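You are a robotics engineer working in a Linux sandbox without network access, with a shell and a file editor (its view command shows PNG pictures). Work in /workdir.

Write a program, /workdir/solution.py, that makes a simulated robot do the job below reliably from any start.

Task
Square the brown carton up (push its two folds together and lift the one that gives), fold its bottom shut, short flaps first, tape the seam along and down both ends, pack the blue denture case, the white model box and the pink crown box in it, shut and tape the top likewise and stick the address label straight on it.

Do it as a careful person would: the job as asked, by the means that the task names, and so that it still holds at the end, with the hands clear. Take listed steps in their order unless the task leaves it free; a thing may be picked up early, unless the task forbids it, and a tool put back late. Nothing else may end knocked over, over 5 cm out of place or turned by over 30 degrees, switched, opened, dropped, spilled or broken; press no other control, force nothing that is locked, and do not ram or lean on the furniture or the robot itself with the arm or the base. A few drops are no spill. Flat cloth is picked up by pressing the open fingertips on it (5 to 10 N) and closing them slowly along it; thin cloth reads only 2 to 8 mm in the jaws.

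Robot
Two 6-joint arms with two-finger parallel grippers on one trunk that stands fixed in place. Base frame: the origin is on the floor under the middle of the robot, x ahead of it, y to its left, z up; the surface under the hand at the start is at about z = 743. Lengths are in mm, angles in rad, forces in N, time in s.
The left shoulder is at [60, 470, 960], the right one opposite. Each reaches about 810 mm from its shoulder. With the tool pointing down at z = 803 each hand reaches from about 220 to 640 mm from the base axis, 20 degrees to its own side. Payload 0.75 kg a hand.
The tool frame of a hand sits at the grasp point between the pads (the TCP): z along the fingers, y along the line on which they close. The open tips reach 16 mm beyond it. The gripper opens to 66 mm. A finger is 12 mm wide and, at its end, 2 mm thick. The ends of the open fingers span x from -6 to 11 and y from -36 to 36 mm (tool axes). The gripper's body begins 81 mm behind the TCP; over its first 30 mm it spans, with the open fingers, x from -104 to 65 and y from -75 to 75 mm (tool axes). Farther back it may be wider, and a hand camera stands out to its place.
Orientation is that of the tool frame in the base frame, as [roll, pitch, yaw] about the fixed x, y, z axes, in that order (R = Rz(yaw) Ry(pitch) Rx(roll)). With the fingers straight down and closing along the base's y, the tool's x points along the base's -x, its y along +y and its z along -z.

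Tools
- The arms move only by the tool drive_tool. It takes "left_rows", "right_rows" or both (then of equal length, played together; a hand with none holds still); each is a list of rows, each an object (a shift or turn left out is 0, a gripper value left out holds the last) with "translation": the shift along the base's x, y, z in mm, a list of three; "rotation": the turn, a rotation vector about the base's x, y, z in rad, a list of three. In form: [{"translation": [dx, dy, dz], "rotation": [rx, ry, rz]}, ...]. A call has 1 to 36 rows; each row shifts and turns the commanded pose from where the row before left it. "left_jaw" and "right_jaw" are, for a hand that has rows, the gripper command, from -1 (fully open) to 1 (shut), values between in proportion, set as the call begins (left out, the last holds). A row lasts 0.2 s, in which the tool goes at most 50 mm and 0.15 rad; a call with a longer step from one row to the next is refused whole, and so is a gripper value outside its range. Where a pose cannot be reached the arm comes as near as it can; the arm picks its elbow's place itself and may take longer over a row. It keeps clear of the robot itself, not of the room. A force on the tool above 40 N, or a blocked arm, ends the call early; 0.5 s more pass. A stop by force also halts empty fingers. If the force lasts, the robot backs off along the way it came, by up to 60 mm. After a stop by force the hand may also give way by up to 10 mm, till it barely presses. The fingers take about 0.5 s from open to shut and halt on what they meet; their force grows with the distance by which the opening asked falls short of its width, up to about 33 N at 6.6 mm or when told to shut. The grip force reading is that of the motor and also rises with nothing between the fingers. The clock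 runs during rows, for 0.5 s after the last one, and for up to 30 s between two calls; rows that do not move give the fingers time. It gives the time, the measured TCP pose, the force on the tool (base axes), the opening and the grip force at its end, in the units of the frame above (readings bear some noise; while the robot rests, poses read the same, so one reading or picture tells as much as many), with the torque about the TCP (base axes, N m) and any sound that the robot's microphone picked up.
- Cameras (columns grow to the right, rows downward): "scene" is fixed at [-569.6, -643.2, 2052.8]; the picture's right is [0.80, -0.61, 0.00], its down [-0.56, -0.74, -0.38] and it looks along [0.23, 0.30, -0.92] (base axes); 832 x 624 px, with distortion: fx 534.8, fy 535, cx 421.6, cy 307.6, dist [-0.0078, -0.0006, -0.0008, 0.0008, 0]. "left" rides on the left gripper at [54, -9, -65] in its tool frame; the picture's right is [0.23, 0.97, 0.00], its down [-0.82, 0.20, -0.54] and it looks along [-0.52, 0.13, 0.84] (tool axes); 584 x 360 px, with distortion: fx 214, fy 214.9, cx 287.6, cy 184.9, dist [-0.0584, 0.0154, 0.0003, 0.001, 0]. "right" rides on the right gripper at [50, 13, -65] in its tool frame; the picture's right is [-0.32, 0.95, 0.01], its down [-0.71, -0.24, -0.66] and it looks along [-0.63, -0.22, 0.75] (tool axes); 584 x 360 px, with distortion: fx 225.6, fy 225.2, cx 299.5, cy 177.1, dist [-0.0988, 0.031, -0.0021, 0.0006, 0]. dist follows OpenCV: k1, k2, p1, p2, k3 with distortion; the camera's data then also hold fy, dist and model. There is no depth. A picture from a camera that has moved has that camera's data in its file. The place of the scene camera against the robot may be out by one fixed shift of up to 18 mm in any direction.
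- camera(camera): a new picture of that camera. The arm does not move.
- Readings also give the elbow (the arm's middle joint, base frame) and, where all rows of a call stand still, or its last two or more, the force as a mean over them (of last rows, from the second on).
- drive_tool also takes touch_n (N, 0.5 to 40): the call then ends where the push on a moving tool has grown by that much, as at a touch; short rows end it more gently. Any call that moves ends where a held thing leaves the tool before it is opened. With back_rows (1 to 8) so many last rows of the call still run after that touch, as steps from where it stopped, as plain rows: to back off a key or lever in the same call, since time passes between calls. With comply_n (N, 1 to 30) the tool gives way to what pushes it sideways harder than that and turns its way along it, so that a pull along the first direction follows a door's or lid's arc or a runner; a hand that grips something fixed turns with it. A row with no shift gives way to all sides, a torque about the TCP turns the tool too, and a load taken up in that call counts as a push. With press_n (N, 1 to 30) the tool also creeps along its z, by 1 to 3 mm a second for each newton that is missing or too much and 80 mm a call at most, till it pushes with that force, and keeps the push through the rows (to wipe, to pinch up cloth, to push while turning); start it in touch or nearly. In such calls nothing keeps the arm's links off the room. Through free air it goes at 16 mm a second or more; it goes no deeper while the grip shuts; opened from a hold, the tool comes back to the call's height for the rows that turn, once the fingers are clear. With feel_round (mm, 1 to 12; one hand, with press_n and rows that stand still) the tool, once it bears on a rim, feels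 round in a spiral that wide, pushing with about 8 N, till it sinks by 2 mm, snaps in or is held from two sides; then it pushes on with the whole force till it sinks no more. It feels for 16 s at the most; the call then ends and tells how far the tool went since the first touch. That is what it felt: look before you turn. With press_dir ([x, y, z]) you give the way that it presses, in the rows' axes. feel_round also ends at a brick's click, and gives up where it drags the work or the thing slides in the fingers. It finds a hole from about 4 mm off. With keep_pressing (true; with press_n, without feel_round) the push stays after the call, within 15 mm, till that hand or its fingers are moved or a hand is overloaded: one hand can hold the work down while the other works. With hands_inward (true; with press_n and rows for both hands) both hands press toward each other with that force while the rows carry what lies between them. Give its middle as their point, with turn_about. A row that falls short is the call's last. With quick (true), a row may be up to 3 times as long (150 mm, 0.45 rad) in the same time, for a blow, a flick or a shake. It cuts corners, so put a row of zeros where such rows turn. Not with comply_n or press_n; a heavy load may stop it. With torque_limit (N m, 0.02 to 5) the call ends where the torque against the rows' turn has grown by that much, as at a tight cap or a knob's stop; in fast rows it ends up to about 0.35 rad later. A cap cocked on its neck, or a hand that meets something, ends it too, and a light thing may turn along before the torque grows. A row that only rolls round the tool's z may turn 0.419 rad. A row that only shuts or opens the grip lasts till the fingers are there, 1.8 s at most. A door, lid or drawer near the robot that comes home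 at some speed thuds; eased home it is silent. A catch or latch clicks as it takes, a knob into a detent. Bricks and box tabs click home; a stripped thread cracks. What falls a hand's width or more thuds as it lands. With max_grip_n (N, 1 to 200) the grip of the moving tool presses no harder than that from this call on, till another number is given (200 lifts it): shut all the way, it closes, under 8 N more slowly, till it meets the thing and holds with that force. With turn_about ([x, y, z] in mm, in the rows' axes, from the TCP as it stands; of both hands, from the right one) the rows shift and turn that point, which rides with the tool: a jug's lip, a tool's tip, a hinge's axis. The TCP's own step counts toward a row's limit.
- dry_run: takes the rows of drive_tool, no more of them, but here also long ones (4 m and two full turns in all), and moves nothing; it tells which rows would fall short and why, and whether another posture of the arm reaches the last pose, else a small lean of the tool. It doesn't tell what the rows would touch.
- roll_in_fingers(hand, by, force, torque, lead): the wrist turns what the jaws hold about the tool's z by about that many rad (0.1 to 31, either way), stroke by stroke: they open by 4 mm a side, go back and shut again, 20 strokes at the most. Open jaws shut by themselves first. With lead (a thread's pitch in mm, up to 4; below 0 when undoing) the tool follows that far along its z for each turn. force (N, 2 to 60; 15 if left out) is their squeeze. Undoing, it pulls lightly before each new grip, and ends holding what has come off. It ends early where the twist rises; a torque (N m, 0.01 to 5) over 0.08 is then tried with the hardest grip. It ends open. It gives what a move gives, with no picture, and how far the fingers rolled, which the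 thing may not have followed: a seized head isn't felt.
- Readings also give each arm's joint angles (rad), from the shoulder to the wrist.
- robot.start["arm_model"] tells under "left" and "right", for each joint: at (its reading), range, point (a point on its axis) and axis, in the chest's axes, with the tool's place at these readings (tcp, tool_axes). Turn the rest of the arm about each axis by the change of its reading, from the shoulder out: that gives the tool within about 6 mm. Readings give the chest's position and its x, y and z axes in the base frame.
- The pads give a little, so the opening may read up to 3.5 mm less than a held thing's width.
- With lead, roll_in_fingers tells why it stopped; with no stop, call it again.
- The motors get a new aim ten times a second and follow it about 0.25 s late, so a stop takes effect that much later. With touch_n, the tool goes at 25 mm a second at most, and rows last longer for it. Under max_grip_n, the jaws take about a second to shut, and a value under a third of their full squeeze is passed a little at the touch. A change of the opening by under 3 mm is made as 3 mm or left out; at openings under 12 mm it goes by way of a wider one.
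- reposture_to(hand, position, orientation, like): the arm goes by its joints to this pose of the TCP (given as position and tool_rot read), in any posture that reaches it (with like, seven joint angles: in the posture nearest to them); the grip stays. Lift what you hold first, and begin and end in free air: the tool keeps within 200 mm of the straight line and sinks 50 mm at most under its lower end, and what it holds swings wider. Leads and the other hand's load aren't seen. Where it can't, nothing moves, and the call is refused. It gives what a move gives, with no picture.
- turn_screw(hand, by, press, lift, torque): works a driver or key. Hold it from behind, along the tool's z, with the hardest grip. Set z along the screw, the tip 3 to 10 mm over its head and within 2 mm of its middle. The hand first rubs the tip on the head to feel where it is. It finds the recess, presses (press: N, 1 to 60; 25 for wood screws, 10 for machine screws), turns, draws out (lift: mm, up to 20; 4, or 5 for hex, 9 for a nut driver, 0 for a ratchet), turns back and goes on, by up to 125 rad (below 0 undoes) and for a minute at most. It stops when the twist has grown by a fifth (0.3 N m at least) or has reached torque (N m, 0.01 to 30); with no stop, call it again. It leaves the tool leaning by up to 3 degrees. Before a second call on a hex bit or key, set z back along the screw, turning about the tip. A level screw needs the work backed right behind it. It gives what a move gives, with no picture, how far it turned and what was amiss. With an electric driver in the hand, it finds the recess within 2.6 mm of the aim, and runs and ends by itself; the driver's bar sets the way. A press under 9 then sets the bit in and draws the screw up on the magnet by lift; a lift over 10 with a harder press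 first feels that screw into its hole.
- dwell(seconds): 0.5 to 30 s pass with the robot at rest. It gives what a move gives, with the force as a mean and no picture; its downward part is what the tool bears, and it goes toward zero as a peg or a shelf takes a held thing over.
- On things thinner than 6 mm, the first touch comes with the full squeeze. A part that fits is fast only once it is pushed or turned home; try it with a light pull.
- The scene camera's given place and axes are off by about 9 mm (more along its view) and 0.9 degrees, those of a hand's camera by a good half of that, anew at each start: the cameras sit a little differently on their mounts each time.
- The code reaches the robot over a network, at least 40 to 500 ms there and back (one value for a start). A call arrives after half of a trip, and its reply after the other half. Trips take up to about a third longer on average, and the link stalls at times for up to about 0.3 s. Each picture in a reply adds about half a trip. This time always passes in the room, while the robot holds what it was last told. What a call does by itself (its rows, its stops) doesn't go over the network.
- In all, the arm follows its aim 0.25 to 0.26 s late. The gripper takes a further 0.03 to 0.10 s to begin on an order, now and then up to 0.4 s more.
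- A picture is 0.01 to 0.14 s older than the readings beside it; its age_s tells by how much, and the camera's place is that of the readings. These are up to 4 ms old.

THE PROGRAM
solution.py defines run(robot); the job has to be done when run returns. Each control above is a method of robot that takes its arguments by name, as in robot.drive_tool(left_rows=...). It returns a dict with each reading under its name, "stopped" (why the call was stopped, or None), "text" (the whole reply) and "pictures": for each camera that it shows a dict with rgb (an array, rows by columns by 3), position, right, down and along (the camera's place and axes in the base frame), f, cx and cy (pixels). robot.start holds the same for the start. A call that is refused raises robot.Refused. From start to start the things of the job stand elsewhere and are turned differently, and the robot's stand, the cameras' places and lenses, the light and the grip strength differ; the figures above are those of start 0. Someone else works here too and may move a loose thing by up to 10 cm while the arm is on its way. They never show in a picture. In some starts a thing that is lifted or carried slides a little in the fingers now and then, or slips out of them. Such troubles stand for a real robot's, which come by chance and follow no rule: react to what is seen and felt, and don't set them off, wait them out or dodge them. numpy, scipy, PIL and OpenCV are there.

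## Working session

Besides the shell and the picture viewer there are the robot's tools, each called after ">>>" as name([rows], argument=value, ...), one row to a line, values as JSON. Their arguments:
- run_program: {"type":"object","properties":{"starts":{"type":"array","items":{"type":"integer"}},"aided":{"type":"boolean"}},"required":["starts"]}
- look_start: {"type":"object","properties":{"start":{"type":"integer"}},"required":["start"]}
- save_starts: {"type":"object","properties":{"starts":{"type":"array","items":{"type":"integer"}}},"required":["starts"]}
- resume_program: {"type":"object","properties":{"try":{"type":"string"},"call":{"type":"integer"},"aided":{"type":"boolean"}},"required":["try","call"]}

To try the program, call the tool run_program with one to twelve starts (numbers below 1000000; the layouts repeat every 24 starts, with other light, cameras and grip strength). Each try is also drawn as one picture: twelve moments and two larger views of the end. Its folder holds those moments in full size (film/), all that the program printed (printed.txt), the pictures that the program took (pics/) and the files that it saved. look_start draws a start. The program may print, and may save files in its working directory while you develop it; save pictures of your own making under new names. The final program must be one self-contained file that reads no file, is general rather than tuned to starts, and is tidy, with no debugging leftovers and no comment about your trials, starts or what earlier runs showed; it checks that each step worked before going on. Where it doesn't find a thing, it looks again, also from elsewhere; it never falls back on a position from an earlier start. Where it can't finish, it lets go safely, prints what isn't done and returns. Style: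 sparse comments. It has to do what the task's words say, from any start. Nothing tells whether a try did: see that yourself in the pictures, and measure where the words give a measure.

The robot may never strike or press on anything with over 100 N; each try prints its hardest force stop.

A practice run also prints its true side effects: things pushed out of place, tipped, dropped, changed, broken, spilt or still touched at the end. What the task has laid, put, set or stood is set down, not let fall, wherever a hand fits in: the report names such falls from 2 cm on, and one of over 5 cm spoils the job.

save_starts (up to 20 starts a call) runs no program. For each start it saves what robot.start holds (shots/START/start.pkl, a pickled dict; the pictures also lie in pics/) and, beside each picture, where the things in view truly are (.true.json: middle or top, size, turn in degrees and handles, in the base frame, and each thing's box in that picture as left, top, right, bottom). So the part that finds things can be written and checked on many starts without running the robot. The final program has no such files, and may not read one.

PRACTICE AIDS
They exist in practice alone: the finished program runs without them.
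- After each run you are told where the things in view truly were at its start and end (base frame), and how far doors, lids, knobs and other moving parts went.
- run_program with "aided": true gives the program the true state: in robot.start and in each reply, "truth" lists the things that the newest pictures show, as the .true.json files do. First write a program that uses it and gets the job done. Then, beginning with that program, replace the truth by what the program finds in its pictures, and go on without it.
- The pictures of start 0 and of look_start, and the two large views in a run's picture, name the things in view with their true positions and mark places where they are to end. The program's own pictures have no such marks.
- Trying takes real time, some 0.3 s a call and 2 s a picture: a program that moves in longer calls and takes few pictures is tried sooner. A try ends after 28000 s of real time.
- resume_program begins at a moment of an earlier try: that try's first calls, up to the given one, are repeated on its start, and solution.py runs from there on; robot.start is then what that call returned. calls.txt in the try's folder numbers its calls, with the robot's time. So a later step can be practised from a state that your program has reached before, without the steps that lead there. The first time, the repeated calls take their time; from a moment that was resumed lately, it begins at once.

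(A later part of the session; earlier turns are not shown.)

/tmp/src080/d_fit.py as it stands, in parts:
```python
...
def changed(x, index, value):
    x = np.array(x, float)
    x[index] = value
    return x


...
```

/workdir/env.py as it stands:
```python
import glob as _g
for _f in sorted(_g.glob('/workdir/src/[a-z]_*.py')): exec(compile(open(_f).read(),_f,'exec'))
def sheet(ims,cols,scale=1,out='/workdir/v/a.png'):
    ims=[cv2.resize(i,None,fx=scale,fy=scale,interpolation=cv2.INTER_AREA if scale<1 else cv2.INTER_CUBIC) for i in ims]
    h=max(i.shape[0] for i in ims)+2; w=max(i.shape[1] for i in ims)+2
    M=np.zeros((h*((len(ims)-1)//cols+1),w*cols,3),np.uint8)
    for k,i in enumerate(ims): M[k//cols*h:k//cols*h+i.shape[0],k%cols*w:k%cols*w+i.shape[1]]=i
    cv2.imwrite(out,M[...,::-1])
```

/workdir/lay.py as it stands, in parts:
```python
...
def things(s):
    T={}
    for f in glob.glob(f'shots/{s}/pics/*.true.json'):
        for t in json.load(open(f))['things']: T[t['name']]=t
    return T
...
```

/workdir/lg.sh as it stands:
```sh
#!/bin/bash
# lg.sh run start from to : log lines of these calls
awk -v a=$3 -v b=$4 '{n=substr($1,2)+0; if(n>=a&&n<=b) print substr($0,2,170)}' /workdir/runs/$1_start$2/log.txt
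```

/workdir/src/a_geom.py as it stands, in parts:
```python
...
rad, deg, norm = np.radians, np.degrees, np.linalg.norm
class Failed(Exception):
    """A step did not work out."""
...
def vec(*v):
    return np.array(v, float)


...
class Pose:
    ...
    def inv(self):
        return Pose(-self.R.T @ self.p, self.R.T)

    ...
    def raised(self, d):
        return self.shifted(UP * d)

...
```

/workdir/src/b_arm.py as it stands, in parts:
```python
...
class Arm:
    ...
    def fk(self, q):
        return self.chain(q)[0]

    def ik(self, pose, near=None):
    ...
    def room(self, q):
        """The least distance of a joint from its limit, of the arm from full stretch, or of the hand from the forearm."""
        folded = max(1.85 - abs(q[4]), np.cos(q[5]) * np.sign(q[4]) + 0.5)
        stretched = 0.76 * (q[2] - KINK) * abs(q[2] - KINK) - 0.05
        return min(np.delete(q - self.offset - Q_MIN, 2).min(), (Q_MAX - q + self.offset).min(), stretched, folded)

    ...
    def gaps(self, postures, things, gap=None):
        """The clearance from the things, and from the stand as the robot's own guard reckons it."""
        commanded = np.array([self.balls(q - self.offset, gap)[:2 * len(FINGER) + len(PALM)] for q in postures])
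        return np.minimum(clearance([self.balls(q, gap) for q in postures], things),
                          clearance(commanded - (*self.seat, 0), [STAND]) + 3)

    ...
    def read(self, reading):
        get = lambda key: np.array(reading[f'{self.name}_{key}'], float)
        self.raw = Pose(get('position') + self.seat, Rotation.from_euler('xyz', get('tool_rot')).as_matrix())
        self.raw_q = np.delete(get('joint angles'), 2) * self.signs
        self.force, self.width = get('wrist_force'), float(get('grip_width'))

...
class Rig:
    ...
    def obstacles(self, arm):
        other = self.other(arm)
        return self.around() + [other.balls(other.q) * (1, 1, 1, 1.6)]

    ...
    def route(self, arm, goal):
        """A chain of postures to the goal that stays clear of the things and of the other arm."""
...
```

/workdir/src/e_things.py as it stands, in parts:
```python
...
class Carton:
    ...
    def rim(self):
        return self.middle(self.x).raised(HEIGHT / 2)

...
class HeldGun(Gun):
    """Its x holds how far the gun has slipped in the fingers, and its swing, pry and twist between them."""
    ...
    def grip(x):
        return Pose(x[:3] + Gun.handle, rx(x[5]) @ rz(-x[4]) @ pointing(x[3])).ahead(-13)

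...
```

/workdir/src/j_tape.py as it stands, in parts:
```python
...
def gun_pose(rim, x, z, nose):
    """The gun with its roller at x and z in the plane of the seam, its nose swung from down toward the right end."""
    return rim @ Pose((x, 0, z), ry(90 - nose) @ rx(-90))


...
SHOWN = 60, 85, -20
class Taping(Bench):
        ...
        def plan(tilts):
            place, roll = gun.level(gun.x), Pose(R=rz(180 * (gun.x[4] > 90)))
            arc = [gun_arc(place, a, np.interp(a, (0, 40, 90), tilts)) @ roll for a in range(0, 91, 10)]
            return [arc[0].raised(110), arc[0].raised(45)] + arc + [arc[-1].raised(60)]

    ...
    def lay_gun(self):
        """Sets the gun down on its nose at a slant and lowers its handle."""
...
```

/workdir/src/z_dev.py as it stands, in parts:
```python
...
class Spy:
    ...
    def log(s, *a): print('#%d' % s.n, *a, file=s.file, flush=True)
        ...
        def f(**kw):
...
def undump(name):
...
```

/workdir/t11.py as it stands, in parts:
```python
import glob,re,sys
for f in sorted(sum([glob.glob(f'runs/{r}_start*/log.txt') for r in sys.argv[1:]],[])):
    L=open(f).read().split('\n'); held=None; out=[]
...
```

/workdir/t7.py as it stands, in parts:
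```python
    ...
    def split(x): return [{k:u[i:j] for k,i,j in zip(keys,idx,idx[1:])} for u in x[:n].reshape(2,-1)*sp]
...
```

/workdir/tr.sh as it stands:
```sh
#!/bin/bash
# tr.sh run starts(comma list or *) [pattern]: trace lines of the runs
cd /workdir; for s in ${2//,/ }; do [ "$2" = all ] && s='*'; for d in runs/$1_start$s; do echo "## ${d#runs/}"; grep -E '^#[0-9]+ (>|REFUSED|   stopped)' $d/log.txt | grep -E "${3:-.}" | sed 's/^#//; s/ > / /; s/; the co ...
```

```bash
cd /workdir && cat src/g_turn.py src/y_job.py; cat > t12.py <<'E'
exec(open('env.py').read())
import glob,re
for d in sorted(glob.glob('runs/082_start*')+glob.glob('runs/080_start*')):
    L=open(d+'/log.txt').read(); ns=[int(n) for n in re.findall(r'#(\d+) > == keep_in_reach',L)]; out=[]
    for n in ns[1::2]:
        job,_,_=undump(f'{d}/{n}.pkl'); rim=job.carton.rim; r=job.right; lows=[]
        for st in (((-132, -43, -2), (-138, 20, -25), (30, 10, -30)),((30,10,-30),SHOWN, (128, 10, -86), (114, -26, -88), (225, -20, -74))):
            ok=[s for s in range(100,160,2) if r.plan([gun_pose(rim,*k)@HeldGun.grip(changed(HeldGun.x,3,s)) for k in st])[0]>6]
            lows.append((ok[0],ok[-1]) if ok else None)
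        out.append('%s y%d %s'%(rim.p[:2].round(),rim.yaw,lows))
    print(d[5:],' | '.join(out))
E
OMP_NUM_THREADS=1 python3 t12.py
```

```text
# ---------------------------------------------------------------- turning and sliding the carton

def inward(end, tilt, swing=0):
    """A tool that comes from one end of the carton and, if swung, from the robot's side."""
    return pointing(tilt, 90 + end * (90 - swing))


def clamp_pose(middle, end, grip, out=0, steeper=0):
    """Both fingertips against an end wall. They bear a load only if they meet it nearly head-on."""
    y, z, roll, tilt = grip
    return middle @ tip_at((end * (105 + out), y, z), rx(roll) @ inward(end, 90 - tilt - steeper), 3)


def clamping_way(stages, end, grip):
    return ([clamp_pose(stages[0], end, grip, 22, 16).raised(60), clamp_pose(stages[0], end, grip, 13, 4)]
            + [clamp_pose(stage, end, grip) for stage in stages]
            + [clamp_pose(stages[-1], end, grip, 15, 6), clamp_pose(stages[-1], end, grip, 32, 18).raised(90)])


def turning_grips(carton):
    place = (-44, 22) if not carton.lying else (-26, 43) if carton.lower else (-12, 44)
    return [(*place, roll, 12) for roll in ((74, 66, 82, 58, 90, 48) if carton.lying and carton.lower else (45, 60, 33))]


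CLAMP = 36
YAWS = range(-94, -60, 6)


class Turning(Bench):
    def room_cost(self, placed, yaw, border, flaps=0):
        outline = placed(rim_points(104, 74 + flaps / 2) - EY * flaps / 2)
        return (((yaw + 79) / 15) ** 2 + beyond(-self.table_room(placed(rim_points(104, 74))).min(1), -border, 8)
                + beyond(-self.elbow_room(outline, 'carton').min(1), -45, 12))

    def turning_spots(self, **room):
        return self.spots(lambda placed, yaw: self.room_cost(placed, yaw, 10, **room)
                          + beyond(distance(self.left, placed(NONE)[:, 0]), 640, 60)
                          + beyond(distance(self.right, placed(NONE)[:, 0]), 490, 35), YAWS)

    def work_spots(self):
        """Spots around the one at which the two arms have the most play for folding and taping."""
        return self.spots(lambda placed, yaw: self.room_cost(placed, yaw, 24) + ((yaw + 84) / 5) ** 2
                          + ((distance(self.left, placed(NONE)[:, 0]) - 678) / 22) ** 2
                          + ((distance(self.right, placed(NONE)[:, 0]) - 475) / 25) ** 2, range(-95, -74, 4))

    def standing_room(self, *spots):
        outlines = np.array([spot @ rim_points(104, 74) for spot in spots])
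        return min(self.elbow_room(outlines, 'carton').min(), self.table_room(outlines).min() + 25)

    def clamping_ways(self, stages, grips):
        found = self.both(lambda e: choose((clamping_way(stages, e, grip) for grip in grips),
                                           lambda way: self.margin({self.arms[e > 0]: way}, 'carton', gap=CLAMP)))
        return {arm: way for arm, (way, _) in found.items()}, min(margin for _, margin in found.values())

    def lifting_margin(self, carton, spot):
        middle = spot.raised(carton.middle(np.zeros(5)).p[2])
        return self.clamping_ways([middle, middle.raised(55)], turning_grips(carton))[1]

    def plan_turn(self, carton, spot):
        grips = turning_grips(carton)
        near, far = HEIGHT / 2 + FLAP * (carton.flaps[NEAR] < 45), HEIGHT / 2 + FLAP * (not carton.lower)
        bulk = span((0, -74, -far - 1), (0, 74, near + 1)).corners @ rx(90 * carton.lying).T
        start = frame(carton.x) @ Pose(EX * sind(carton.x[4]) * grips[0][carton.lying])
        stages = [start.raised(carton.middle(carton.x).p[2] - self.floor)]
        for t, lift in [(0, 12), (0, 55)] + [(t, 55) for t in np.linspace(0, 1, 7)[1:]] + [(1, 12), (1, 0)]:
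            stage = start.toward(spot, t) @ Pose(R=rx(-90 * t))
            stages.append(stage.raised(lift - (bulk @ stage.R[2]).min()))
        ways, margin = self.clamping_ways(stages, grips)
        return ways, min(margin, 2 * self.standing_room(spot) - 20)

    def plan_slide(self, spot):
        top = WIDTH if self.carton.lying else self.carton.rim.p[2] - self.floor
        start = frame(self.carton.x) @ Pose(EX * sind(self.carton.x[4]) * 50 * self.carton.lying)
        stages = [start.toward(spot, t) for t in np.linspace(0, 1, 10)] + [spot]
        ways, margin = self.clamping_ways(stages, [(0, top - 21, 0, tilt) for tilt in (12, 22, 33, 48)])
        return ways, min(margin, self.standing_room(*stages) - min(self.standing_room(start) - 5, 3))

    def clamp(self, ways, gap):
        self.reach(ways, gap)
        self.move({arm: way[1] for arm, way in ways.items()})
        self.settle(*self.arms, within=2)
        self.move({arm: way[2] for arm, way in ways.items()}, 5)
        for first, last in ((2, 2), (3, 5), (6, 8), (9, 11), (12, 12)):
            squeeze = 6.5 * unit(ways[self.right][last].p - ways[self.left][last].p)
            self.move({arm: way[first:last + 1] for arm, way in ways.items()}, 6 if first == last else 15, hold=2 * (first == last),
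                      pushes=self.both(lambda e: -e * squeeze))
        self.press(self.both(lambda e: NONE))
        self.move({arm: way[13:] for arm, way in ways.items()}, 15)

    def turn_over(self, spots, later, gap):
        """Takes the carton between both hands and gives it a quarter turn away from the robot. Tells whether it turned."""
        spot, margin = choose(spots, lambda s: m - 50 if (m := later(s)) < 0 else min(m, self.plan_turn(self.carton, s)[1]))
        trace('turn to', spot.p[:2], round(spot.yaw), round(margin))
        outcomes = self.carton.turned(spot), self.carton
        self.attempt(lambda: self.clamp(self.plan_turn(self.carton, spot)[0], gap))
        self.things['carton'] += outcomes[0].blocks(outcomes[0].x)
        views = self.look(outcomes[0].middle(outcomes[0].x).p, self.arms, 370)
        self.carton, _ = choose(outcomes, lambda carton: carton.find(views, None, self.floor)[1], 0.5)
        self.locate_carton()
        return self.carton is outcomes[0]

    def slide_for(self, spots, margin, levels):
        """Slides the carton to a better spot while its margin for the next step is too small."""
        for enough in levels:
            here = margin(frame(self.carton.x))
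            if here >= enough:
                return
            spot, better = choose(spots(), lambda s: min(margin(s), 4 * self.plan_slide(s)[1]), 18)
            trace('turn to', 'slide', spot.p[:2], round(spot.yaw), round(here), round(better))
            if better < here + 3:
                return
            if self.attempt(lambda: self.clamp(self.plan_slide(spot)[0], 56)):
                self.put(self.carton, changed(self.carton.x, range(4), (*spot.p, spot.yaw)))
            self.locate_carton()



# ---------------------------------------------------------------- the job

class Job(Squaring, Folding, Taping, Packing, Labelling):
    def packing_spots(self, arm, reach):
        def cost(placed, yaw):
            gaps = [norm(placed(rim_points(104, 74)) - box.x[:3], axis=-1).min(1) for box in self.boxes]
            return (self.room_cost(placed, yaw, 5) + ((distance(arm, placed(NONE)[:, 0]) - reach) / 14) ** 2
                    + sum(beyond(-gap, -100, 20) for gap in gaps))
        return (spot for spot in self.spots(cost, YAWS[::2]) if distance(arm, spot.p) < 585)

    def work_margin(self, rim):
        return min([self.margin(ways, 'carton') for ways in self.folding_ways(rim)]
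                   + [self.margin(ways, 'carton', self.gun.name) for ways in self.taping_ways(rim)])

    def clear_space(self):
        """Moves aside a box that leaves the carton no spot within easy reach of both hands."""
        margin = lambda spot: min(self.work_margin(spot.raised(HEIGHT + FLAP)), self.standing_room(spot) - 20,
                                  self.lifting_margin(self.carton.turned(spot), spot) + 10)
        for _ in range(3):
            boxes = {box.name: self.things.pop(box.name) for box in self.boxes}
            best, cleared = choose(self.work_spots(), margin, 18, 30)
            self.things.update(boxes)
            if choose(self.work_spots(), margin, 13, 30)[1] >= min(cleared - 5, 13):
                return
            wanted = [Block(best, (LENGTH + 100, WIDTH, 200))]
            box = choose(sorted(self.boxes, key=lambda b: wanted[0].distance(b.x[:3])), lambda b: self.plan_fetching(b)[0][0], 4)[0]
            if not self.attempt(lambda: self.move_box(box, self.left, wanted, lambda spot: wanted[0].distance(spot.p) - 70)):
                self.recover(box)

    def turn(self, spots, later):
        for gap in (CLAMP, 26, 46, CLAMP):
            if self.carton.x[4] > SKEW and self.carton.lying:
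                self.square()
            self.slide_for(self.turning_spots, lambda spot: 3 * self.lifting_margin(self.carton, spot), (0, -15))
            if self.turn_over(spots(), later, gap):
                return
        raise Failed('the carton does not turn over')

    def stand_on_top(self):
        self.turn(self.work_spots, lambda spot: self.work_margin(spot.raised(HEIGHT + FLAP)) / 2)

    def lay_on_side(self):
        self.turn(lambda: self.turning_spots(flaps=45), lambda spot: self.plan_turn(self.carton.turned(spot), spot)[1])

    def stand_upright(self):
        def fetching(blocks):
            lying, self.things['carton'] = self.things['carton'], blocks
            margins = [self.plan_fetching(box)[0][0] for box in self.boxes]
            self.things['carton'] = lying
            return vec(*margins)

        def later(spot):
            upright, margin = self.carton.turned(spot), self.standing_room(spot) - 12
            return margin if margin < 0 else min(margin, 10 + min(fetching(upright.blocks(upright.x)) - unhindered))

        unhindered = fetching([])
        self.turn(lambda: itertools.chain(itertools.islice(self.packing_spots(self.left, 565), 12),
                                          self.packing_spots(self.right, 415)), later)

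    def keep_in_reach(self):
        """Slides the carton to where both hands can fold, tape and label it."""
        def margin(spot):
            rim = spot.raised(self.carton.rim.p[2] - self.floor)
            return min(self.work_margin(rim), 2 * self.plan_label(rim)[1] + 2 if self.packed else 99)
        self.slide_for(self.work_spots, margin, (6, 2, 0))

    def finish(self):
        """Puts down what the hands still hold and takes them clear."""
        if len(self.right.load) and not self.in_hand:
            self.put_gun_away()
        for box in self.boxes:
            self.put_back(box)
        for arm in self.arms:
            self.attempt(lambda: self.station(arm))
        self.attempt(lambda: self.jaws(self.both(lambda e: OPEN)))


def run(robot):
    job = Job(robot)
    stages = [('find the things', job.survey), ('square the carton up', job.clear_space, job.square),
              ('fold the bottom shut', job.stand_on_top, job.keep_in_reach, job.fold_flaps), ('tape the bottom', job.keep_in_reach, job.tape),
              ('pack the three things', job.lay_on_side, job.stand_upright, job.pack),
              ('fold the top shut', job.keep_in_reach, job.fold_flaps), ('tape the top', job.keep_in_reach, job.tape),
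              ('stick the label on', job.stick_label)]
    try:
        while stages:
            for step in stages[0][1:]:
                step()
            del stages[0]
    except (Failed, robot.Refused) as trouble:
        print(f'Stopped: {trouble}. Not done: {", ".join(stage[0] for stage in stages)}.')
    job.finish()
080_start0 [ 379. -166.] y-91 [(126, 158), (100, 154)] | [ 379. -120.] y-83 [(118, 158), (100, 146)]
080_start10 [ 392. -125.] y-83 [(130, 158), (100, 150)] | [ 420. -100.] y-75 [(120, 158), (100, 148)]
080_start11 [ 343. -149.] y-89 [(126, 158), (100, 152)] | [ 375. -165.] y-92 [(110, 158), (100, 144)]
080_start16 
080_start18 [ 380. -122.] y-86 [(138, 158), (100, 152)] | [ 378. -122.] y-88 [(124, 158), (100, 158)]
080_start19 [ 403. -138.] y-85 [(132, 158), (100, 152)] | [ 396. -132.] y-89 [(124, 158), (100, 158)]
080_start20 [ 378. -162.] y-82 [(118, 158), (100, 156)] | [ 380. -137.] y-88 [(116, 158), (100, 158)]
080_start21 [ 373. -112.] y-80 [(132, 158), (100, 152)] | [397. -81.] y-79 [(132, 158), (100, 158)]
080_start23 [ 393. -126.] y-88 [(140, 158), (100, 152)]
080_start5 [ 419. -140.] y-83 [(132, 158), (104, 154)]
080_start6 [ 342. -152.] y-86 [(120, 158), (100, 156)]
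080_start8 [ 382. -127.] y-89 [(138, 158), (100, 150)] | [ 420. -175.] y-82 [(104, 158), (100, 150)]
082_start25 [ 360. -179.] y-86 [(112, 158), (100, 156)] | [ 379. -132.] y-89 [(122, 158), (100, 158)]
082_start27 [ 375. -120.] y-87 [(138, 158), (100, 152)] | [ 377. -121.] y-84 [(118, 158), (100, 144)]
082_start28 [ 415. -141.] y-87 [(136, 158), (100, 152)] | [ 420. -120.] y-83 [(124, 158), (100, 158)]
082_start29 [ 439. -120.] y-79 [(136, 158), (112, 158)] | [ 436. -122.] y-83 [(128, 158), (100, 150)]
082_start30 [ 382. -153.] y-86 [(126, 158), (100, 154)] | [ 396. -177.] y-91 [(110, 158), (100, 146)]
082_start33 [ 397. -139.] y-86 [(134, 158), (100, 152)]
082_start34 [ 397. -127.] y-85 [(132, 158), (100, 150)] | [ 396. -132.] y-87 [(118, 158), (100, 158)]
082_start36 [ 382. -166.] y-85 [(120, 158), (100, 156)] | [ 380. -186.] y-87 [(100, 158), (100, 152)]
082_start38 [ 401. -126.] y-86 [(136, 158), (100, 150)] | [ 362. -142.] y-88 [(110, 158), (100, 158)]
082_start40 [ 377. -127.] y-85 [(134, 158), (100, 154)] | [ 375. -131.] y-88 [(120, 158), (100, 158)]
082_start46 [ 377. -109.] y-84 [(136, 158), (100, 150)]
082_start47 [ 395. -130.] y-87 [(136, 158), (100, 150)] | [ 399. -118.] y-87 [(126, 158), (100, 158)]
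```

```bash
cd /workdir; cat > t13.py <<'E'
exec(open('env.py').read())
import glob
d='runs/'+sys.argv[1]; name=sys.argv[2]; last=None
for n in sorted(int(f.split('/v')[-1][:-4]) for f in glob.glob(d+'/v[0-9]*.pkl')):
    job,v,T=undump(f'{d}/v{n}.pkl')
    if name in T:
        c=T[name]['centre']
        if c!=last: print('\n',n,c,T[name]['yaw'],T[name].get('tilt'),end=' ')
        else: print(n,end=' ')
        last=c
E
OMP_NUM_THREADS=1 python3 t13.py 082_start28 'white felt cone'; echo; ./tr.sh 082 28 '==|lay|turn'; cat src/f_bench.py
```

```text
 335 [398.0, -549.0, 765.0] 38.0 0 338 445 525 531 546 549 595 601 619 622 662 668 683 686 814 817 
 928 [436.0, -594.0, 752.0] 57.0 95 946 949 
## 082_start28
120 == survey cpu 48
120 == clear_space cpu 48
228 == square cpu 56
228 turn to [ 420. -140.] -83 11
258 == stand_on_top cpu 64
258 == keep_in_reach cpu 64
331 == fold_flaps cpu 73
331 == keep_in_reach cpu 73
431 lay 26 [66, 40]
459 == tape cpu 80
459 turn to [420. -80.] -76 13
490 == lay_on_side cpu 83
490 turn to [ 420. -160.] -82 10
520 == stand_upright cpu 94
520 pack relay blue  left 0 [365.  30.] 11
589 pack relay white left 10 [365.  30.] 9
657 pack relay pink  left 22 [340.  55.] 16
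719 == pack cpu 108
719 == keep_in_reach cpu 108
791 == fold_flaps cpu 115
791 turn to slide [ 420. -120.] -83 4 33
810 == keep_in_reach cpu 117
916 lay 23 [76, 40]
942 == tape cpu 124
1011 == stick_label cpu 126
1014 == finish cpu 126
# ---------------------------------------------------------------- the bench

SURVEY = ((330, 400, 1040, 0, 0, 0), (280, 390, 1000, 30, -35, 0), (400, 330, 950, 38, -30, 0), (300, 260, 1000, 10, 0, -50),
          (290, 130, 1060, 5, -10, 0), (230, -30, 1000, 35, -35, 0), (330, 20, 1020, 20, -50, -25), (430, -110, 960, 48, -45, 0),
          (430, -30, 1110, 45, -50, -20), (420, 130, 1050, 15, -85, 0), (570, 200, 1110, 35, -55, 20), (450, 330, 1190, 25, -35, 0),
          (440, 300, 1060, 25, -85, 30), (480, 280, 1180, 60, -50, 175), (400, 180, 1040, 50, -90, 170), (480, -40, 1000, 55, -35, 170),
          (350, 20, 1060, 45, -25, 150), (340, 260, 1050, 45, -10, 160))
AREA = (130, -720), (820, 470)
SURE = 0.4


def distance(arm, points):
    return norm((points - arm.shoulder)[..., :2], axis=-1)


def beyond(value, limit, scale):
    return (np.maximum(value - limit, 0) / scale) ** 2


def choose(options, margin, enough=8, most=60):
    """The first option with enough margin, or else the best one."""
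    best = -np.inf, None
    for option in itertools.islice(options, most):
        best = max(best, (margin(option), option), key=lambda b: b[0])
        if best[0] >= enough:
            break
    return best[::-1]


def straight_edge(depth, inside):
    """The depth at which the points change most sharply from outside to inside, and how many of them do."""
    counts, edges = np.histogram(depth, np.arange(-500, 501, 5), weights=inside - 0.5)
    steps = np.convolve(counts, np.repeat((1, -1), 3), 'valid')
    return edges[steps.argmax() + 3], steps.max()


class Bench(Rig):
    """Knows where the things are and where there is room for them."""

    def __init__(self, robot):
        super().__init__(robot)
        self.carton, self.gun, self.label = Carton(), Gun(), Label()
        self.boxes = [Box('blue denture case', (83, 57, 38), 8, 'blue', 'white', (0.625, 0.425, 0)),
                      Box('white model box', (78, 54, 46), 0, 'white', 'green', (1, 0.3, 0.35)),
                      Box('pink crown box', (45, 37, 25), 4.5, 'pink', 'white', (0.74, 0.415, 0))]
        self.floor, self.space, self.gun_home = BENCH, None, None
        self.things['table'] = [span((0, -1000, 0), (1000, 1000, BENCH + 160)), span((570, -1000, 0), (1000, 1000, BENCH + 290))]

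    def both(self, way):
        """The values of way for the carton's left end (-1) and its right end (1), by arm."""
        return {self.left: way(-1), self.right: way(1)}

    def pictures(self, *arms):
        self.note(self.robot.dwell(seconds=0.5), [])
        return [View(self, arm, self.robot.camera(camera=arm.name)['pictures'][arm.name]) for arm in arms]

    def station(self, arm, x=300, y=480, z=1060, tilt=0, bearing=0, roll=0):
        self.reach({arm: [Pose((x, y * arm.side, z), pointing(tilt, bearing * arm.side, roll * arm.side))]})

    def tour(self, shift):
        views = []
        for arm in self.arms:
            self.station(self.other(arm))
            for station in SURVEY:
                self.station(arm, *station + shift * vec(20, -40, 15, 0, 10, 15))
                views += self.pictures(arm)
        return views

    def survey(self):
        things = [self.carton, self.gun, self.label] + self.boxes
        views = [View(self, arm, self.robot.start['pictures'][arm.name]) for arm in self.arms]
        for attempt in range(2):
            views += self.tour(attempt)
            for gate in (0.2, 0.012):
                cloud = calibrate(self.arms, views, gate)
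            for arm in self.arms:
                balance(arm, views)
            for thing in things:
                if self.accept(thing, *thing.find(views[-2 * len(SURVEY):], AREA, self.floor)) and thing is self.carton:
                    self.floor = thing.x[2]
            missing = [thing.name for thing in things if thing.x is None]
            if not missing:
                break
        else:
            raise Failed('not found: ' + ', '.join(missing))
        self.gun_home = self.gun.x
        self.things['feeder'] = [self.label.feeder]
        self.things['table'] = [span((0, -1000, 0), (1000, 1000, self.floor))]
        cloud = np.column_stack([cloud, np.full(len(cloud), 20)])
        self.things['clutter'] = [cloud[(clearance(cloud[:, None], self.around()) > 0) & (cloud[:, 2] < self.floor + 290)]]
        self.map_table(views)

    def accept(self, thing, x, score):
        if score > SURE:
            self.put(thing, x)
        return score > SURE

    def put(self, thing, x):
        thing.x, self.things[thing.name] = x, thing.blocks(x)

    def map_table(self, views):
        points, bare, seen = grid(*AREA, 5, self.floor), 0, 0
        border = frame(self.carton.x) @ rim_points(195, 140)
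        for view in views:
            tones, inside = view.pick(view.tone, border)
            if inside.mean() > 0.4:
                tone, inside_all = view.pick(cv2.blur(view.tone, (3, 3)), points)
                bare += inside_all & (norm((tone - np.median(tones[inside], axis=0)) / (0.4, 0.14, 0.14), axis=-1) < 1)
                seen += inside_all
        covers = [block for thing in self.boxes + [self.carton, self.gun] for block in self.things[thing.name]]
        bare, covered = bare > 0.35 * seen, np.min([block.distance(points) for block in covers], axis=0) < 12
        free = ndimage.binary_opening(ndimage.binary_closing(bare | covered, iterations=2), iterations=2)
        yaw = max(range(-30, 31), key=lambda a: straight_edge(points[~covered] @ rz(a)[:, 0], bare[~covered])[1])
        for depth in (points @ rz(yaw)[:, 0], points @ -rz(yaw)[:, 1]):
            free &= depth > straight_edge(depth[~covered], bare[~covered])[0]
        self.space = 5 * (ndimage.distance_transform_edt(free) - ndimage.distance_transform_edt(~free))

    def elbow_room(self, points, *but):
        """How far points on the table lie from the things on it."""
        balls = np.concatenate([points + 15 * UP, np.zeros(points.shape[:-1] + (1,))], -1)
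        return clearance(balls[..., None, :], self.around('table', 'clutter', *but))

    def table_room(self, points):
        column, row = np.moveaxis((points[..., :2] - AREA[0]) / 5, -1, 0)
        return ndimage.map_coordinates(self.space, [row, column], order=1, cval=-99)

    def spots(self, cost, yaws, cell=20):
        """Frames on the table, the cheapest first. The cost gets a function that places points in all frames."""
        cells = grid((240, -320), (640, 300), cell, self.floor).reshape(-1, 1, 3)
        costs = np.array([cost(lambda points: cells + np.reshape(points, (-1, 3)) @ rz(yaw).T, yaw) for yaw in yaws])
        for k, i in zip(*np.unravel_index(np.argsort(costs, axis=None), costs.shape)):
            yield Pose(cells[i, 0], rz(yaws[k]))

    def margin(self, ways, *but, gap=None):
        return min(arm.plan(poses, self.around(*but), gap)[0] for arm, poses in ways.items())

    def look(self, target, arms, away, attempt=0, slopes=(58, 48, 38)):
        arms = [arm for arm in arms if distance(arm, target) < 850] or arms[:1]
        for arm in sorted(arms, key=lambda arm: arm.side * arm.pose.p[1]):
            others = self.obstacles(arm)
            bearing = heading(target - arm.shoulder) + arm.side * (0, 35, -30)[attempt % 3]
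            options = (looking(arm, target, bearing + arm.side * b, slope, away + more)
                       for more in (0, 50, 100, 170) for b in (0, 25, -25) for slope in slopes)
            self.reach({arm: [choose(options, lambda pose: arm.plan([pose], others, OPEN)[0], 20)[0]]}, OPEN)
        return self.pictures(*arms)

    def locate(self, thing, arms=None, height=0, away=300, reach=150):
        """Looks at a thing anew, from further sides until it is found."""
        views, arms = [], arms or [min(self.free_arms(), key=lambda arm: distance(arm, thing.x[:3]))]
        for attempt in range(3):
            views += self.look(thing.x[:3] + UP * height, arms, away + 30 * attempt, attempt)
            if len(views) > 1 and self.accept(thing, *thing.find(views, (thing.x - reach, thing.x + reach), self.floor)):
                return views
        raise Failed(f'the {thing.name} is not to be seen')

    def search(self, thing):
        """Looks for a thing near its last place and then all over the table."""
        with contextlib.suppress(Failed):
            return self.locate(thing)
        thing.tumbled = True
        self.things.pop(thing.name, None)
        views = [view for arm in self.free_arms() for y in (0, 350) for attempt in range(2)
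                 for view in self.look(vec(450, y * arm.side, self.floor), [arm], 430, attempt)]
        thing.x = thing.find(views, AREA, self.floor)[0]
        return self.locate(thing)

    def confirm(self, thing, arm):
        """Makes sure from close by that a thing has not been moved."""
        outline = Outline(thing.blocks, thing.x, self.pictures(arm), step=4)
        if not self.accept(thing, *outline.refine(thing.x, (2, 2, 0, 2), (4, 3, 2, 1.5, 1))):
            raise Failed(f'the {thing.name} is not where it was')

    def attempt(self, step):
        """Tells whether the step got through, and takes the hands back if not."""
        try:
            step()
        except Failed as trouble:
            trace('trouble', trouble, [f.name for f in traceback.extract_tb(trouble.__traceback__)[1:]])
            with contextlib.suppress(Failed):
                self.back_off()
            return False
        return True

    def locate_carton(self):
        return self.locate(self.carton, self.free_arms(), self.carton.middle(self.carton.x).p[2] - self.floor, 370, 300)
```

```bash
cd /workdir && ./lg.sh 082 28 812 930 | grep -v "L tip\|heard\|> see" | cut -c1-100 | awk 'NR<75'; cat > t14.py <<'E'
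exec(open('env.py').read())
job,v,T=undump('runs/082_start28/v817.pkl'); rim=job.carton.rim
print(rim.p,rim.yaw,job.floor, rim.inv()@vec(398,-549,765), T['white felt cone'], job.gun.x)
c=job.things['clutter'][0]; print(len(c), c[norm(c[:,:2]-(398,-549),axis=1)<120].round())
E
python3 t14.py
```

```text
812 take_gun:1719 R tip 318,2,-29 lag 1,3,1 push 0,0,0 F -0,1,4 w46
815 take_gun:1719 R tip 318,3,-48 lag 0,3,1 push 0,0,0 F -0,1,3 w46
818 take_gun:1723 R tip 317,2,-50 lag 1,4,2 push 0,0,0 F -1,-3,2 w46
819 take_gun:1724 R tip 320,8,-47 lag -2,-1,-1 push 0,0,0 F 1,-5,2 w46
820 take_gun:1724 R tip 318,7,-47 lag -0,-1,-0 push 0,0,0 F 0,6,-3 w46
821 take_gun:1723 R tip 318,5,-72 lag 0,1,-2 push 0,0,0 F 1,1,2 w46
822 take_gun:1724 R tip 318,7,-74 lag -0,-1,0 push 0,0,0 F -0,-7,3 w46
823 take_gun:1725 R tip 318,7,-74 lag -0,-1,0 push 0,0,0 F 0,-5,2 w22
824 take_gun:1732 R tip 322,-7,80 lag -1,1,1 push 0,0,0 F 1,0,-8 w22
825 take_gun:1732 R tip 271,186,145 lag -2,3,6 push 0,0,0 F -1,-5,-3 w22
826 take_gun:1732 R tip 271,187,209 lag -3,2,2 push 0,0,0 F 1,1,-9 w22
828 present_gun:1744 R tip 105,-1,318 lag 1,2,0 push 0,0,0 F -4,6,-0 w22
834 > held [ -4.   2.  -2. 115.  -0.   1.] 0.78 true swing 115 pry -0 h [ 2.  0. 18.]
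835 guide:1801 R tip 106,-4,319 lag -1,1,0 push 0,0,0 F 2,-8,-10 w22
836 swing_gun:1757 R tip 107,68,406 lag -2,1,-0 push 0,0,0 F -2,5,0 w22
837 guide:1801 R tip 105,-5,321 lag -0,2,-2 push 0,0,0 F 2,-7,-10 w22
843 > held [ -4.   2.  -2. 144.   0.  -1.] 0.63 true swing 144 pry -0 h [ 3. -0. 20.]
844 guide:1801 R tip 108,-2,321 lag -3,1,-1 push 0,0,0 F -3,7,-0 w22
858 guide:1801 R tip 109,-2,261 lag -2,2,-2 push 0,0,0 F -2,3,-0 w22
859 stick:1811 R tip 108,0,258 lag -1,-1,1 push 0,0,0 F -0,-1,-2 w22
860 guide:1801 R tip 108,-1,234 lag -1,-0,2 push 0,0,-7 F -0,-0,5 w22
860 > stick (22, 12, -30) 1 0
861 guide:1801 R tip 109,-0,233 lag -2,-1,3 push 0,0,-9 F 1,1,6 w22
862 guide:1801 R tip 133,-3,247 lag -0,2,1 push 1,0,-9 F -5,4,2 w22
863 guide:1801 R tip 361,-3,77 lag 0,2,-0 push 0,0,0 F -3,-2,0 w22
864 guide:1801 R tip 357,-7,47 lag -1,1,-0 push 0,0,0 F -1,0,-0 w22
865 tape_right:1854 R tip 359,-5,47 lag -2,-0,0 push 0,0,0 F 1,0,-2 w22
866 guide:1801 R tip 343,-5,48 lag -0,-1,-1 push -5,0,0 F 7,0,-0 w24
867 guide:1801 R tip 342,-3,11 lag 1,-3,0 push -6,-0,0 F 4,-2,1 w24
868 guide:1801 R tip 300,-3,295 lag 0,3,-1 push 0,0,0 F 2,0,-8 w24
878 > bare -132..-112 -96..0 112..144
879 guide:1801 R tip 105,-3,322 lag 0,3,-1 push 0,0,0 F 5,-4,-8 w24
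885 > held [ -5.   2.  -2. 145.  -7.   2.] 0.71 true swing 146 pry -7 h [ 4. -1. 20.]
886 guide:1801 R tip 106,-3,321 lag -0,2,-0 push 0,0,0 F 4,-4,-8 w24
897 guide:1801 R tip -110,-3,230 lag -3,2,-1 push 0,0,0 F 7,-5,-6 w23
898 guide:1801 R tip -142,-3,199 lag -3,2,-2 push 0,0,0 F 10,-5,-6 w23
899 stick:1811 R tip -146,-2,197 lag 1,1,-1 push 0,0,0 F 10,-5,-4 w23
900 guide:1801 R tip -128,5,199 lag -6,-7,-3 push 5,0,0 F 7,-6,-7 w24
900 > stick (-114, -43, -4) 1 0
901 guide:1801 R tip -122,5,226 lag -3,-6,3 push 5,0,0 F -6,0,-9 w24
901 > up 
902 guide:1801 R tip -64,-2,260 lag 1,1,2 push 0,0,0 F -9,6,-2 w22
903 tape_left:1874 R tip -63,-3,261 lag 1,1,1 push 0,0,0 F -7,3,-4 w22
904 tape_left:1874 R tip -62,-1,264 lag -1,-0,-2 push 0,0,0 F -9,5,-2 w22
905 guide:1801 R tip -60,-0,256 lag -0,-1,-6 push 0,0,-9 F -4,2,10 w22
906 guide:1801 R tip 86,-3,256 lag -1,2,-5 push 1,-0,-9 F -6,3,5 w22
907 guide:1801 R tip 268,-4,299 lag -2,2,-5 push 0,0,0 F -2,-3,-8 w22
909 guide:1801 R tip 106,-2,321 lag -0,1,-0 push 0,0,0 F 5,-4,-8 w22
915 > held [-10.   1.  -1. 146.  -0.   0.] 0.67 true swing 147 pry -0 h [ 9.  1. 23.]
916 guide:1801 R tip 108,-1,327 lag 0,1,-2 push 0,0,0 F -6,6,-1 w22
916 > lay 23 [76, 40]
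917 lay_gun:1769 R tip 183,81,287 lag -1,1,-3 push 0,0,0 F -1,-1,-1 w22
918 lay_gun:1769 R tip 254,109,240 lag -2,1,-2 push 0,0,0 F -1,1,0 w22
919 lay_gun:1769 R tip 289,105,211 lag -1,1,-1 push 0,0,0 F -1,0,-1 w22
920 lay_gun:1773 R tip 289,105,153 lag -1,2,1 push 0,0,0 F -0,0,-0 w22
921 lay_gun:1773 R tip 319,3,-67 lag -4,-1,-1 push 0,0,0 F 0,-6,2 w22
922 lay_gun:1775 R tip 317,3,-67 lag -2,-2,-1 push 0,0,0 F -0,-5,3 w46
923 lay_gun:1776 R tip 316,3,-15 lag -1,-1,-3 push 0,0,0 F 1,1,-4 w46
924 look:1264 R tip 325,13,-8 lag -0,-0,-4 push 0,0,0 F 1,0,-4 w66
925 look:1264 R tip 366,60,44 lag -2,0,-2 push 0,0,0 F 1,0,-4 w66
926 look:1264 R tip 265,43,129 lag -0,1,0 push 0,0,0 F 0,0,-4 w66
929 look:1264 R tip 209,40,154 lag -3,2,1 push 0,0,0 F 2,-6,-2 w66
[ 420.3 -120.1  835.5] -83.50808491660024 743.0729392413933 [423.7 -70.6 -70.5] {'name': 'white felt cone', 'centre': [398.0, -549.0, 765.0], 'size': [24.0, 24.0, 47.0], 'yaw': 38.0, 'tilt': 0, 'foot_top_z': [742.0, 789.0]} [ 578.8 -363.1  770.3   21.7    0.     0. ]
413 [[ 459. -648.  766.   20.]]
```

```bash
cd /workdir && ./lg.sh 082 33 944 962 | cut -c1-170; ./lg.sh 082 46 596 606; cat > t14.py <<'E'
exec(open('env.py').read())
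np.set_printoptions(precision=2)
for f in ('082_start46/fail','082_start46/v596','082_start33/v945','082_start28/v430'):
    job,v,T=undump('runs/%s.pkl'%f); r=job.right
    if '945' in f: job.held.x=vec(-6,0,-3,129,-1,1)
    def reach(ways,gap=None):
        m,tr=r.plan(ways[r]); print(f,'now',r.goal_q,'goal',tr[0],'end',tr[-1],round(m))
        for n,t in job.things.items():
            g=r.gaps([r.goal_q,tr[0]],t)
            if g.min()<40: print('  ',n,g)
        try: print(np.array(job.route(r,tr[0])))
        except Failed as e: print(e)
        raise Failed('x')
    job.reach=reach
    try: job.lay_gun()
    except Failed: pass
E
OMP_NUM_THREADS=1 python3 t14.py
```

```text
945 > held [ -6.   0.  -3. 129.  -1.   1.] 0.77 true swing 130 pry -1 h [ 3. -1. 15.]
946 guide:1801 R tip 108,-2,321 lag -1,-1,0 push 0,0,0 F 0,-4,-10 w22
946 > lay 19 [59, 40]
947 lay_gun:1769 R tip 266,137,356 lag 2,1,-3 push 0,0,0 F 0,-0,-0 w22
948 REFUSED reposture_to it found no way there; nothing moved
949 lay_gun:1769 R tip 255,146,323 lag 0,0,-3 push 0,0,0 F -2,1,-3 w22
950 lay_gun:1769 R tip 243,140,262 lag 0,-1,-3 push 0,0,0 F 0,1,-3 w22
951 lay_gun:1769 R tip 244,142,137 lag -1,-1,-3 push 0,0,0 F -0,0,-2 w22
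952 lay_gun:1770 R tip 243,142,134 lag 0,-1,0 push 0,0,0 F 1,1,-1 w22
953 lay_gun:1773 R tip 243,143,87 lag 0,-1,-7 push 0,0,0 F 0,1,5 w22
954    stopped in row 23 (right hand): the force on the tool passed its limit at 40 N (the readings are from after the stop); the commanded pose is now the measured one
954 lay_gun:1773 R tip 255,24,-26 lag 26,-25,-113 push 0,0,0 F 1,4,-5 w36
954 > trouble stopped in row 23 (right hand): the force on the tool passed its limit at 40 N (the readings are from after the stop); the commanded pose is now the measure
955 attempt:1300 L tip -130,-197,243 lag 0,-1,-0 push 0,0,0 F -1,0,1 w66 R tip 254,24,-26 lag 1,1,-0 push 0,0,0 F -1,2,-3 w40
956 attempt:1300 L tip -162,-196,351 lag 1,-1,2 push 0,0,0 F -10,4,-8 w66 R tip 256,23,85 lag -0,1,-2 push 0,0,0 F 0,0,-5 w40
957 look:1264 R tip 291,79,128 lag -1,2,1 push 0,0,0 F 0,-6,-0 w66
958 look:1264 R tip 344,106,141 lag -0,-0,-1 push 0,0,0 F -1,-6,-2 w66
959 look:1264 R tip 226,30,48 lag -0,1,0 push 0,0,0 F 0,-7,-2 w66
962 look:1264 R tip 162,30,71 lag -0,2,2 push 0,0,0 F 3,-6,-2 w66
596 > held [-12.  -0.  -6. 146.   0.   1.] 0.66 true swing 146 pry 0 h [12. -4. 20.]
597 guide:1801 R tip 108,-6,326 lag 2,1,1 push 0,0,0 F -6,4,1 w22
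597 > lay 18 [76, 40]
598 lay_gun:1769 R tip 64,13,308 lag 2,1,-1 push 0,0,0 F -4,6,-0 w22
599 REFUSED reposture_to it found no way there; nothing moved
600 lay_gun:1769 R tip 124,45,292 lag 2,1,-0 push 0,0,0 F -3,7,-0 w22
601 lay_gun:1769 R tip 202,61,246 lag 0,-1,-1 push 0,0,0 F -4,7,-3 w22
602 lay_gun:1769 R tip 187,127,136 lag 3,0,2 push 0,0,0 F -1,1,-0 w22
603 lay_gun:1770 R tip 190,127,136 lag 0,-0,2 push 0,0,0 F -3,7,-8 w22
604 lay_gun:1773 R tip 191,129,86 lag -1,-2,-3 push 0,0,0 F -0,0,4 w22
605 lay_gun:1773 R tip 222,-58,-144 lag 3,-4,-1 push 0,0,0 F 2,-7,8 w22
606 lay_gun:1775 R tip 222,-60,-146 lag 3,-2,1 push 0,0,0 F 1,-3,5 w46
lay 20 [73, 30]
082_start46/fail now [ 0.87 -0.12  0.94 -0.44  1.43  0.81] goal [ 0.45 -0.09  2.18  0.61 -0.27 -0.55] end [ 0.54  0.25  2.7   0.37 -0.35 -0.13] 26
   carton [176.19  25.93]
   clutter [286.29  16.4 ]
no free way for the right arm
lay 18 [75, 40]
082_start46/v596 now [ 0.92 -0.31  1.63 -0.62  1.04  1.14] goal [ 0.45 -0.02  2.22  0.41 -0.39 -0.34] end [ 0.55  0.38  2.71  0.28 -0.65 -0.02] 25
   carton [68.   31.04]
   clutter [232.55  23.11]
[[ 0.92 -0.31  1.63 -0.62  1.04  1.14]
 [ 0.49 -0.4   2.19  1.79 -0.2  -1.74]
 [ 0.45 -0.02  2.22  0.41 -0.39 -0.34]]
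lay 20 [59, 40]
082_start33/v945 now [ 0.57 -0.32  1.48 -0.01  1.22  0.51] goal [ 0.06 -0.04  1.97 -2.12 -0.4   1.94] end [-0.11  0.34  2.53 -0.82 -0.49  0.31] 34
   clutter [295.27  12.88]
[[ 0.57 -0.32  1.48 -0.01  1.22  0.51]
 [ 0.06 -0.19  1.97 -2.12 -0.4   1.94]
 [ 0.06 -0.04  1.97 -2.12 -0.4   1.94]]
lay 26 [66, 40]
082_start28/v430 now [ 0.66 -0.22  1.43 -0.25  1.12  0.77] goal [ 0.02 -0.03  2.04 -1.59 -0.31  1.45] end [-0.04  0.38  2.39 -0.74 -0.38  0.39] 30
[[ 0.66 -0.22  1.43 -0.25  1.12  0.77]
 [ 0.02 -0.03  2.04 -1.59 -0.31  1.45]]
```

```bash
cd /workdir && cat > t14.py <<'E'
exec(open('env.py').read()); exec(open('t1.py').read().split('if __name__')[0])
np.set_printoptions(precision=2)
job,v,T=undump('runs/082_start46/fail.pkl'); r=job.right
def reach(ways,gap=None):
    m,tr=r.plan(ways[r]); g=tr[0]
    def show(t,q): print(t,q,r.fk(q).p.round(),'room %.2f'%r.room(q),{n:round(x) for n,t in list(job.things.items())+[('L',job.obstacles(r)[-1:])] if (x:=r.gaps([q],t)[0])<20})
    for q in np.linspace(r.goal_q,g,8): show('line',q)
    for up in (35,70,160,240): show(up,r.ik(r.fk(g).raised(up),g))
    for up in (.15,.4): show(up,g-vec(0,up,0,0,0,0))
    c=job.things['clutter'][0]; print(c[norm(c[:,:2]-(430,-280),axis=1)<170].round(), job.carton.rim.p)
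    raise Failed('x')
job.reach=reach
try: job.lay_gun()
except Failed: pass
sheet([undump(f'runs/082_start33/v{n}.pkl')[1][0].rgb for n in (961,964,967)],3,0.8)
E
ls runs/082_start33/v9[5-7]*; OMP_NUM_THREADS=1 python3 t14.py
```

```text
runs/082_start33/v961.pkl
runs/082_start33/v964.pkl
runs/082_start33/v967.pkl
runs/082_start33/v971.pkl
runs/082_start33/v974.pkl
runs/082_start33/v977.pkl
lay 20 [73, 30]
line [ 0.87 -0.12  0.94 -0.44  1.43  0.81] [ 372. -233. 1356.] room 0.37 {}
line [ 0.81 -0.12  1.12 -0.29  1.19  0.61] [ 398. -193. 1316.] room 0.60 {}
line [ 0.75 -0.12  1.3  -0.14  0.95  0.42] [ 421. -166. 1272.] room 0.87 {}
line [ 0.69 -0.11  1.47  0.01  0.7   0.22] [ 442. -154. 1229.] room 1.19 {}
line [ 0.63 -0.11  1.65  0.16  0.46  0.03] [ 463. -159. 1187.] room 1.32 {'carton': 4}
line [ 0.57 -0.1   1.83  0.31  0.22 -0.16] [ 484. -183. 1145.] room 1.17 {'carton': -8}
line [ 0.51 -0.1   2.01  0.46 -0.03 -0.36] [ 500. -227. 1101.] room 0.99 {'carton': 8}
line [ 0.45 -0.09  2.18  0.61 -0.27 -0.55] [ 506. -289. 1055.] room 0.81 {'clutter': 16}
35 [ 0.45 -0.15  2.11  1.01 -0.18 -0.96] [ 506. -289. 1090.] room 0.89 {'clutter': -1}
70 [ 0.45 -0.19  2.03  1.73 -0.16 -1.68] [ 506. -289. 1125.] room 0.97 {'clutter': 12}
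160 [ 0.45 -0.22  1.76 -0.45  0.36  0.47] [ 506. -289. 1215.] room 1.24 {}
240 [ 0.45 -0.18  1.45 -0.27  0.62  0.27] [ 506. -289. 1295.] room 1.14 {}
0.15 [ 0.45 -0.24  2.18  0.61 -0.27 -0.55] [ 488. -298. 1126.] room 0.81 {}
0.4 [ 0.45 -0.49  2.18  0.61 -0.27 -0.55] [ 437. -322. 1235.] room 0.81 {}
[] [ 378.36 -111.75  893.76]
```

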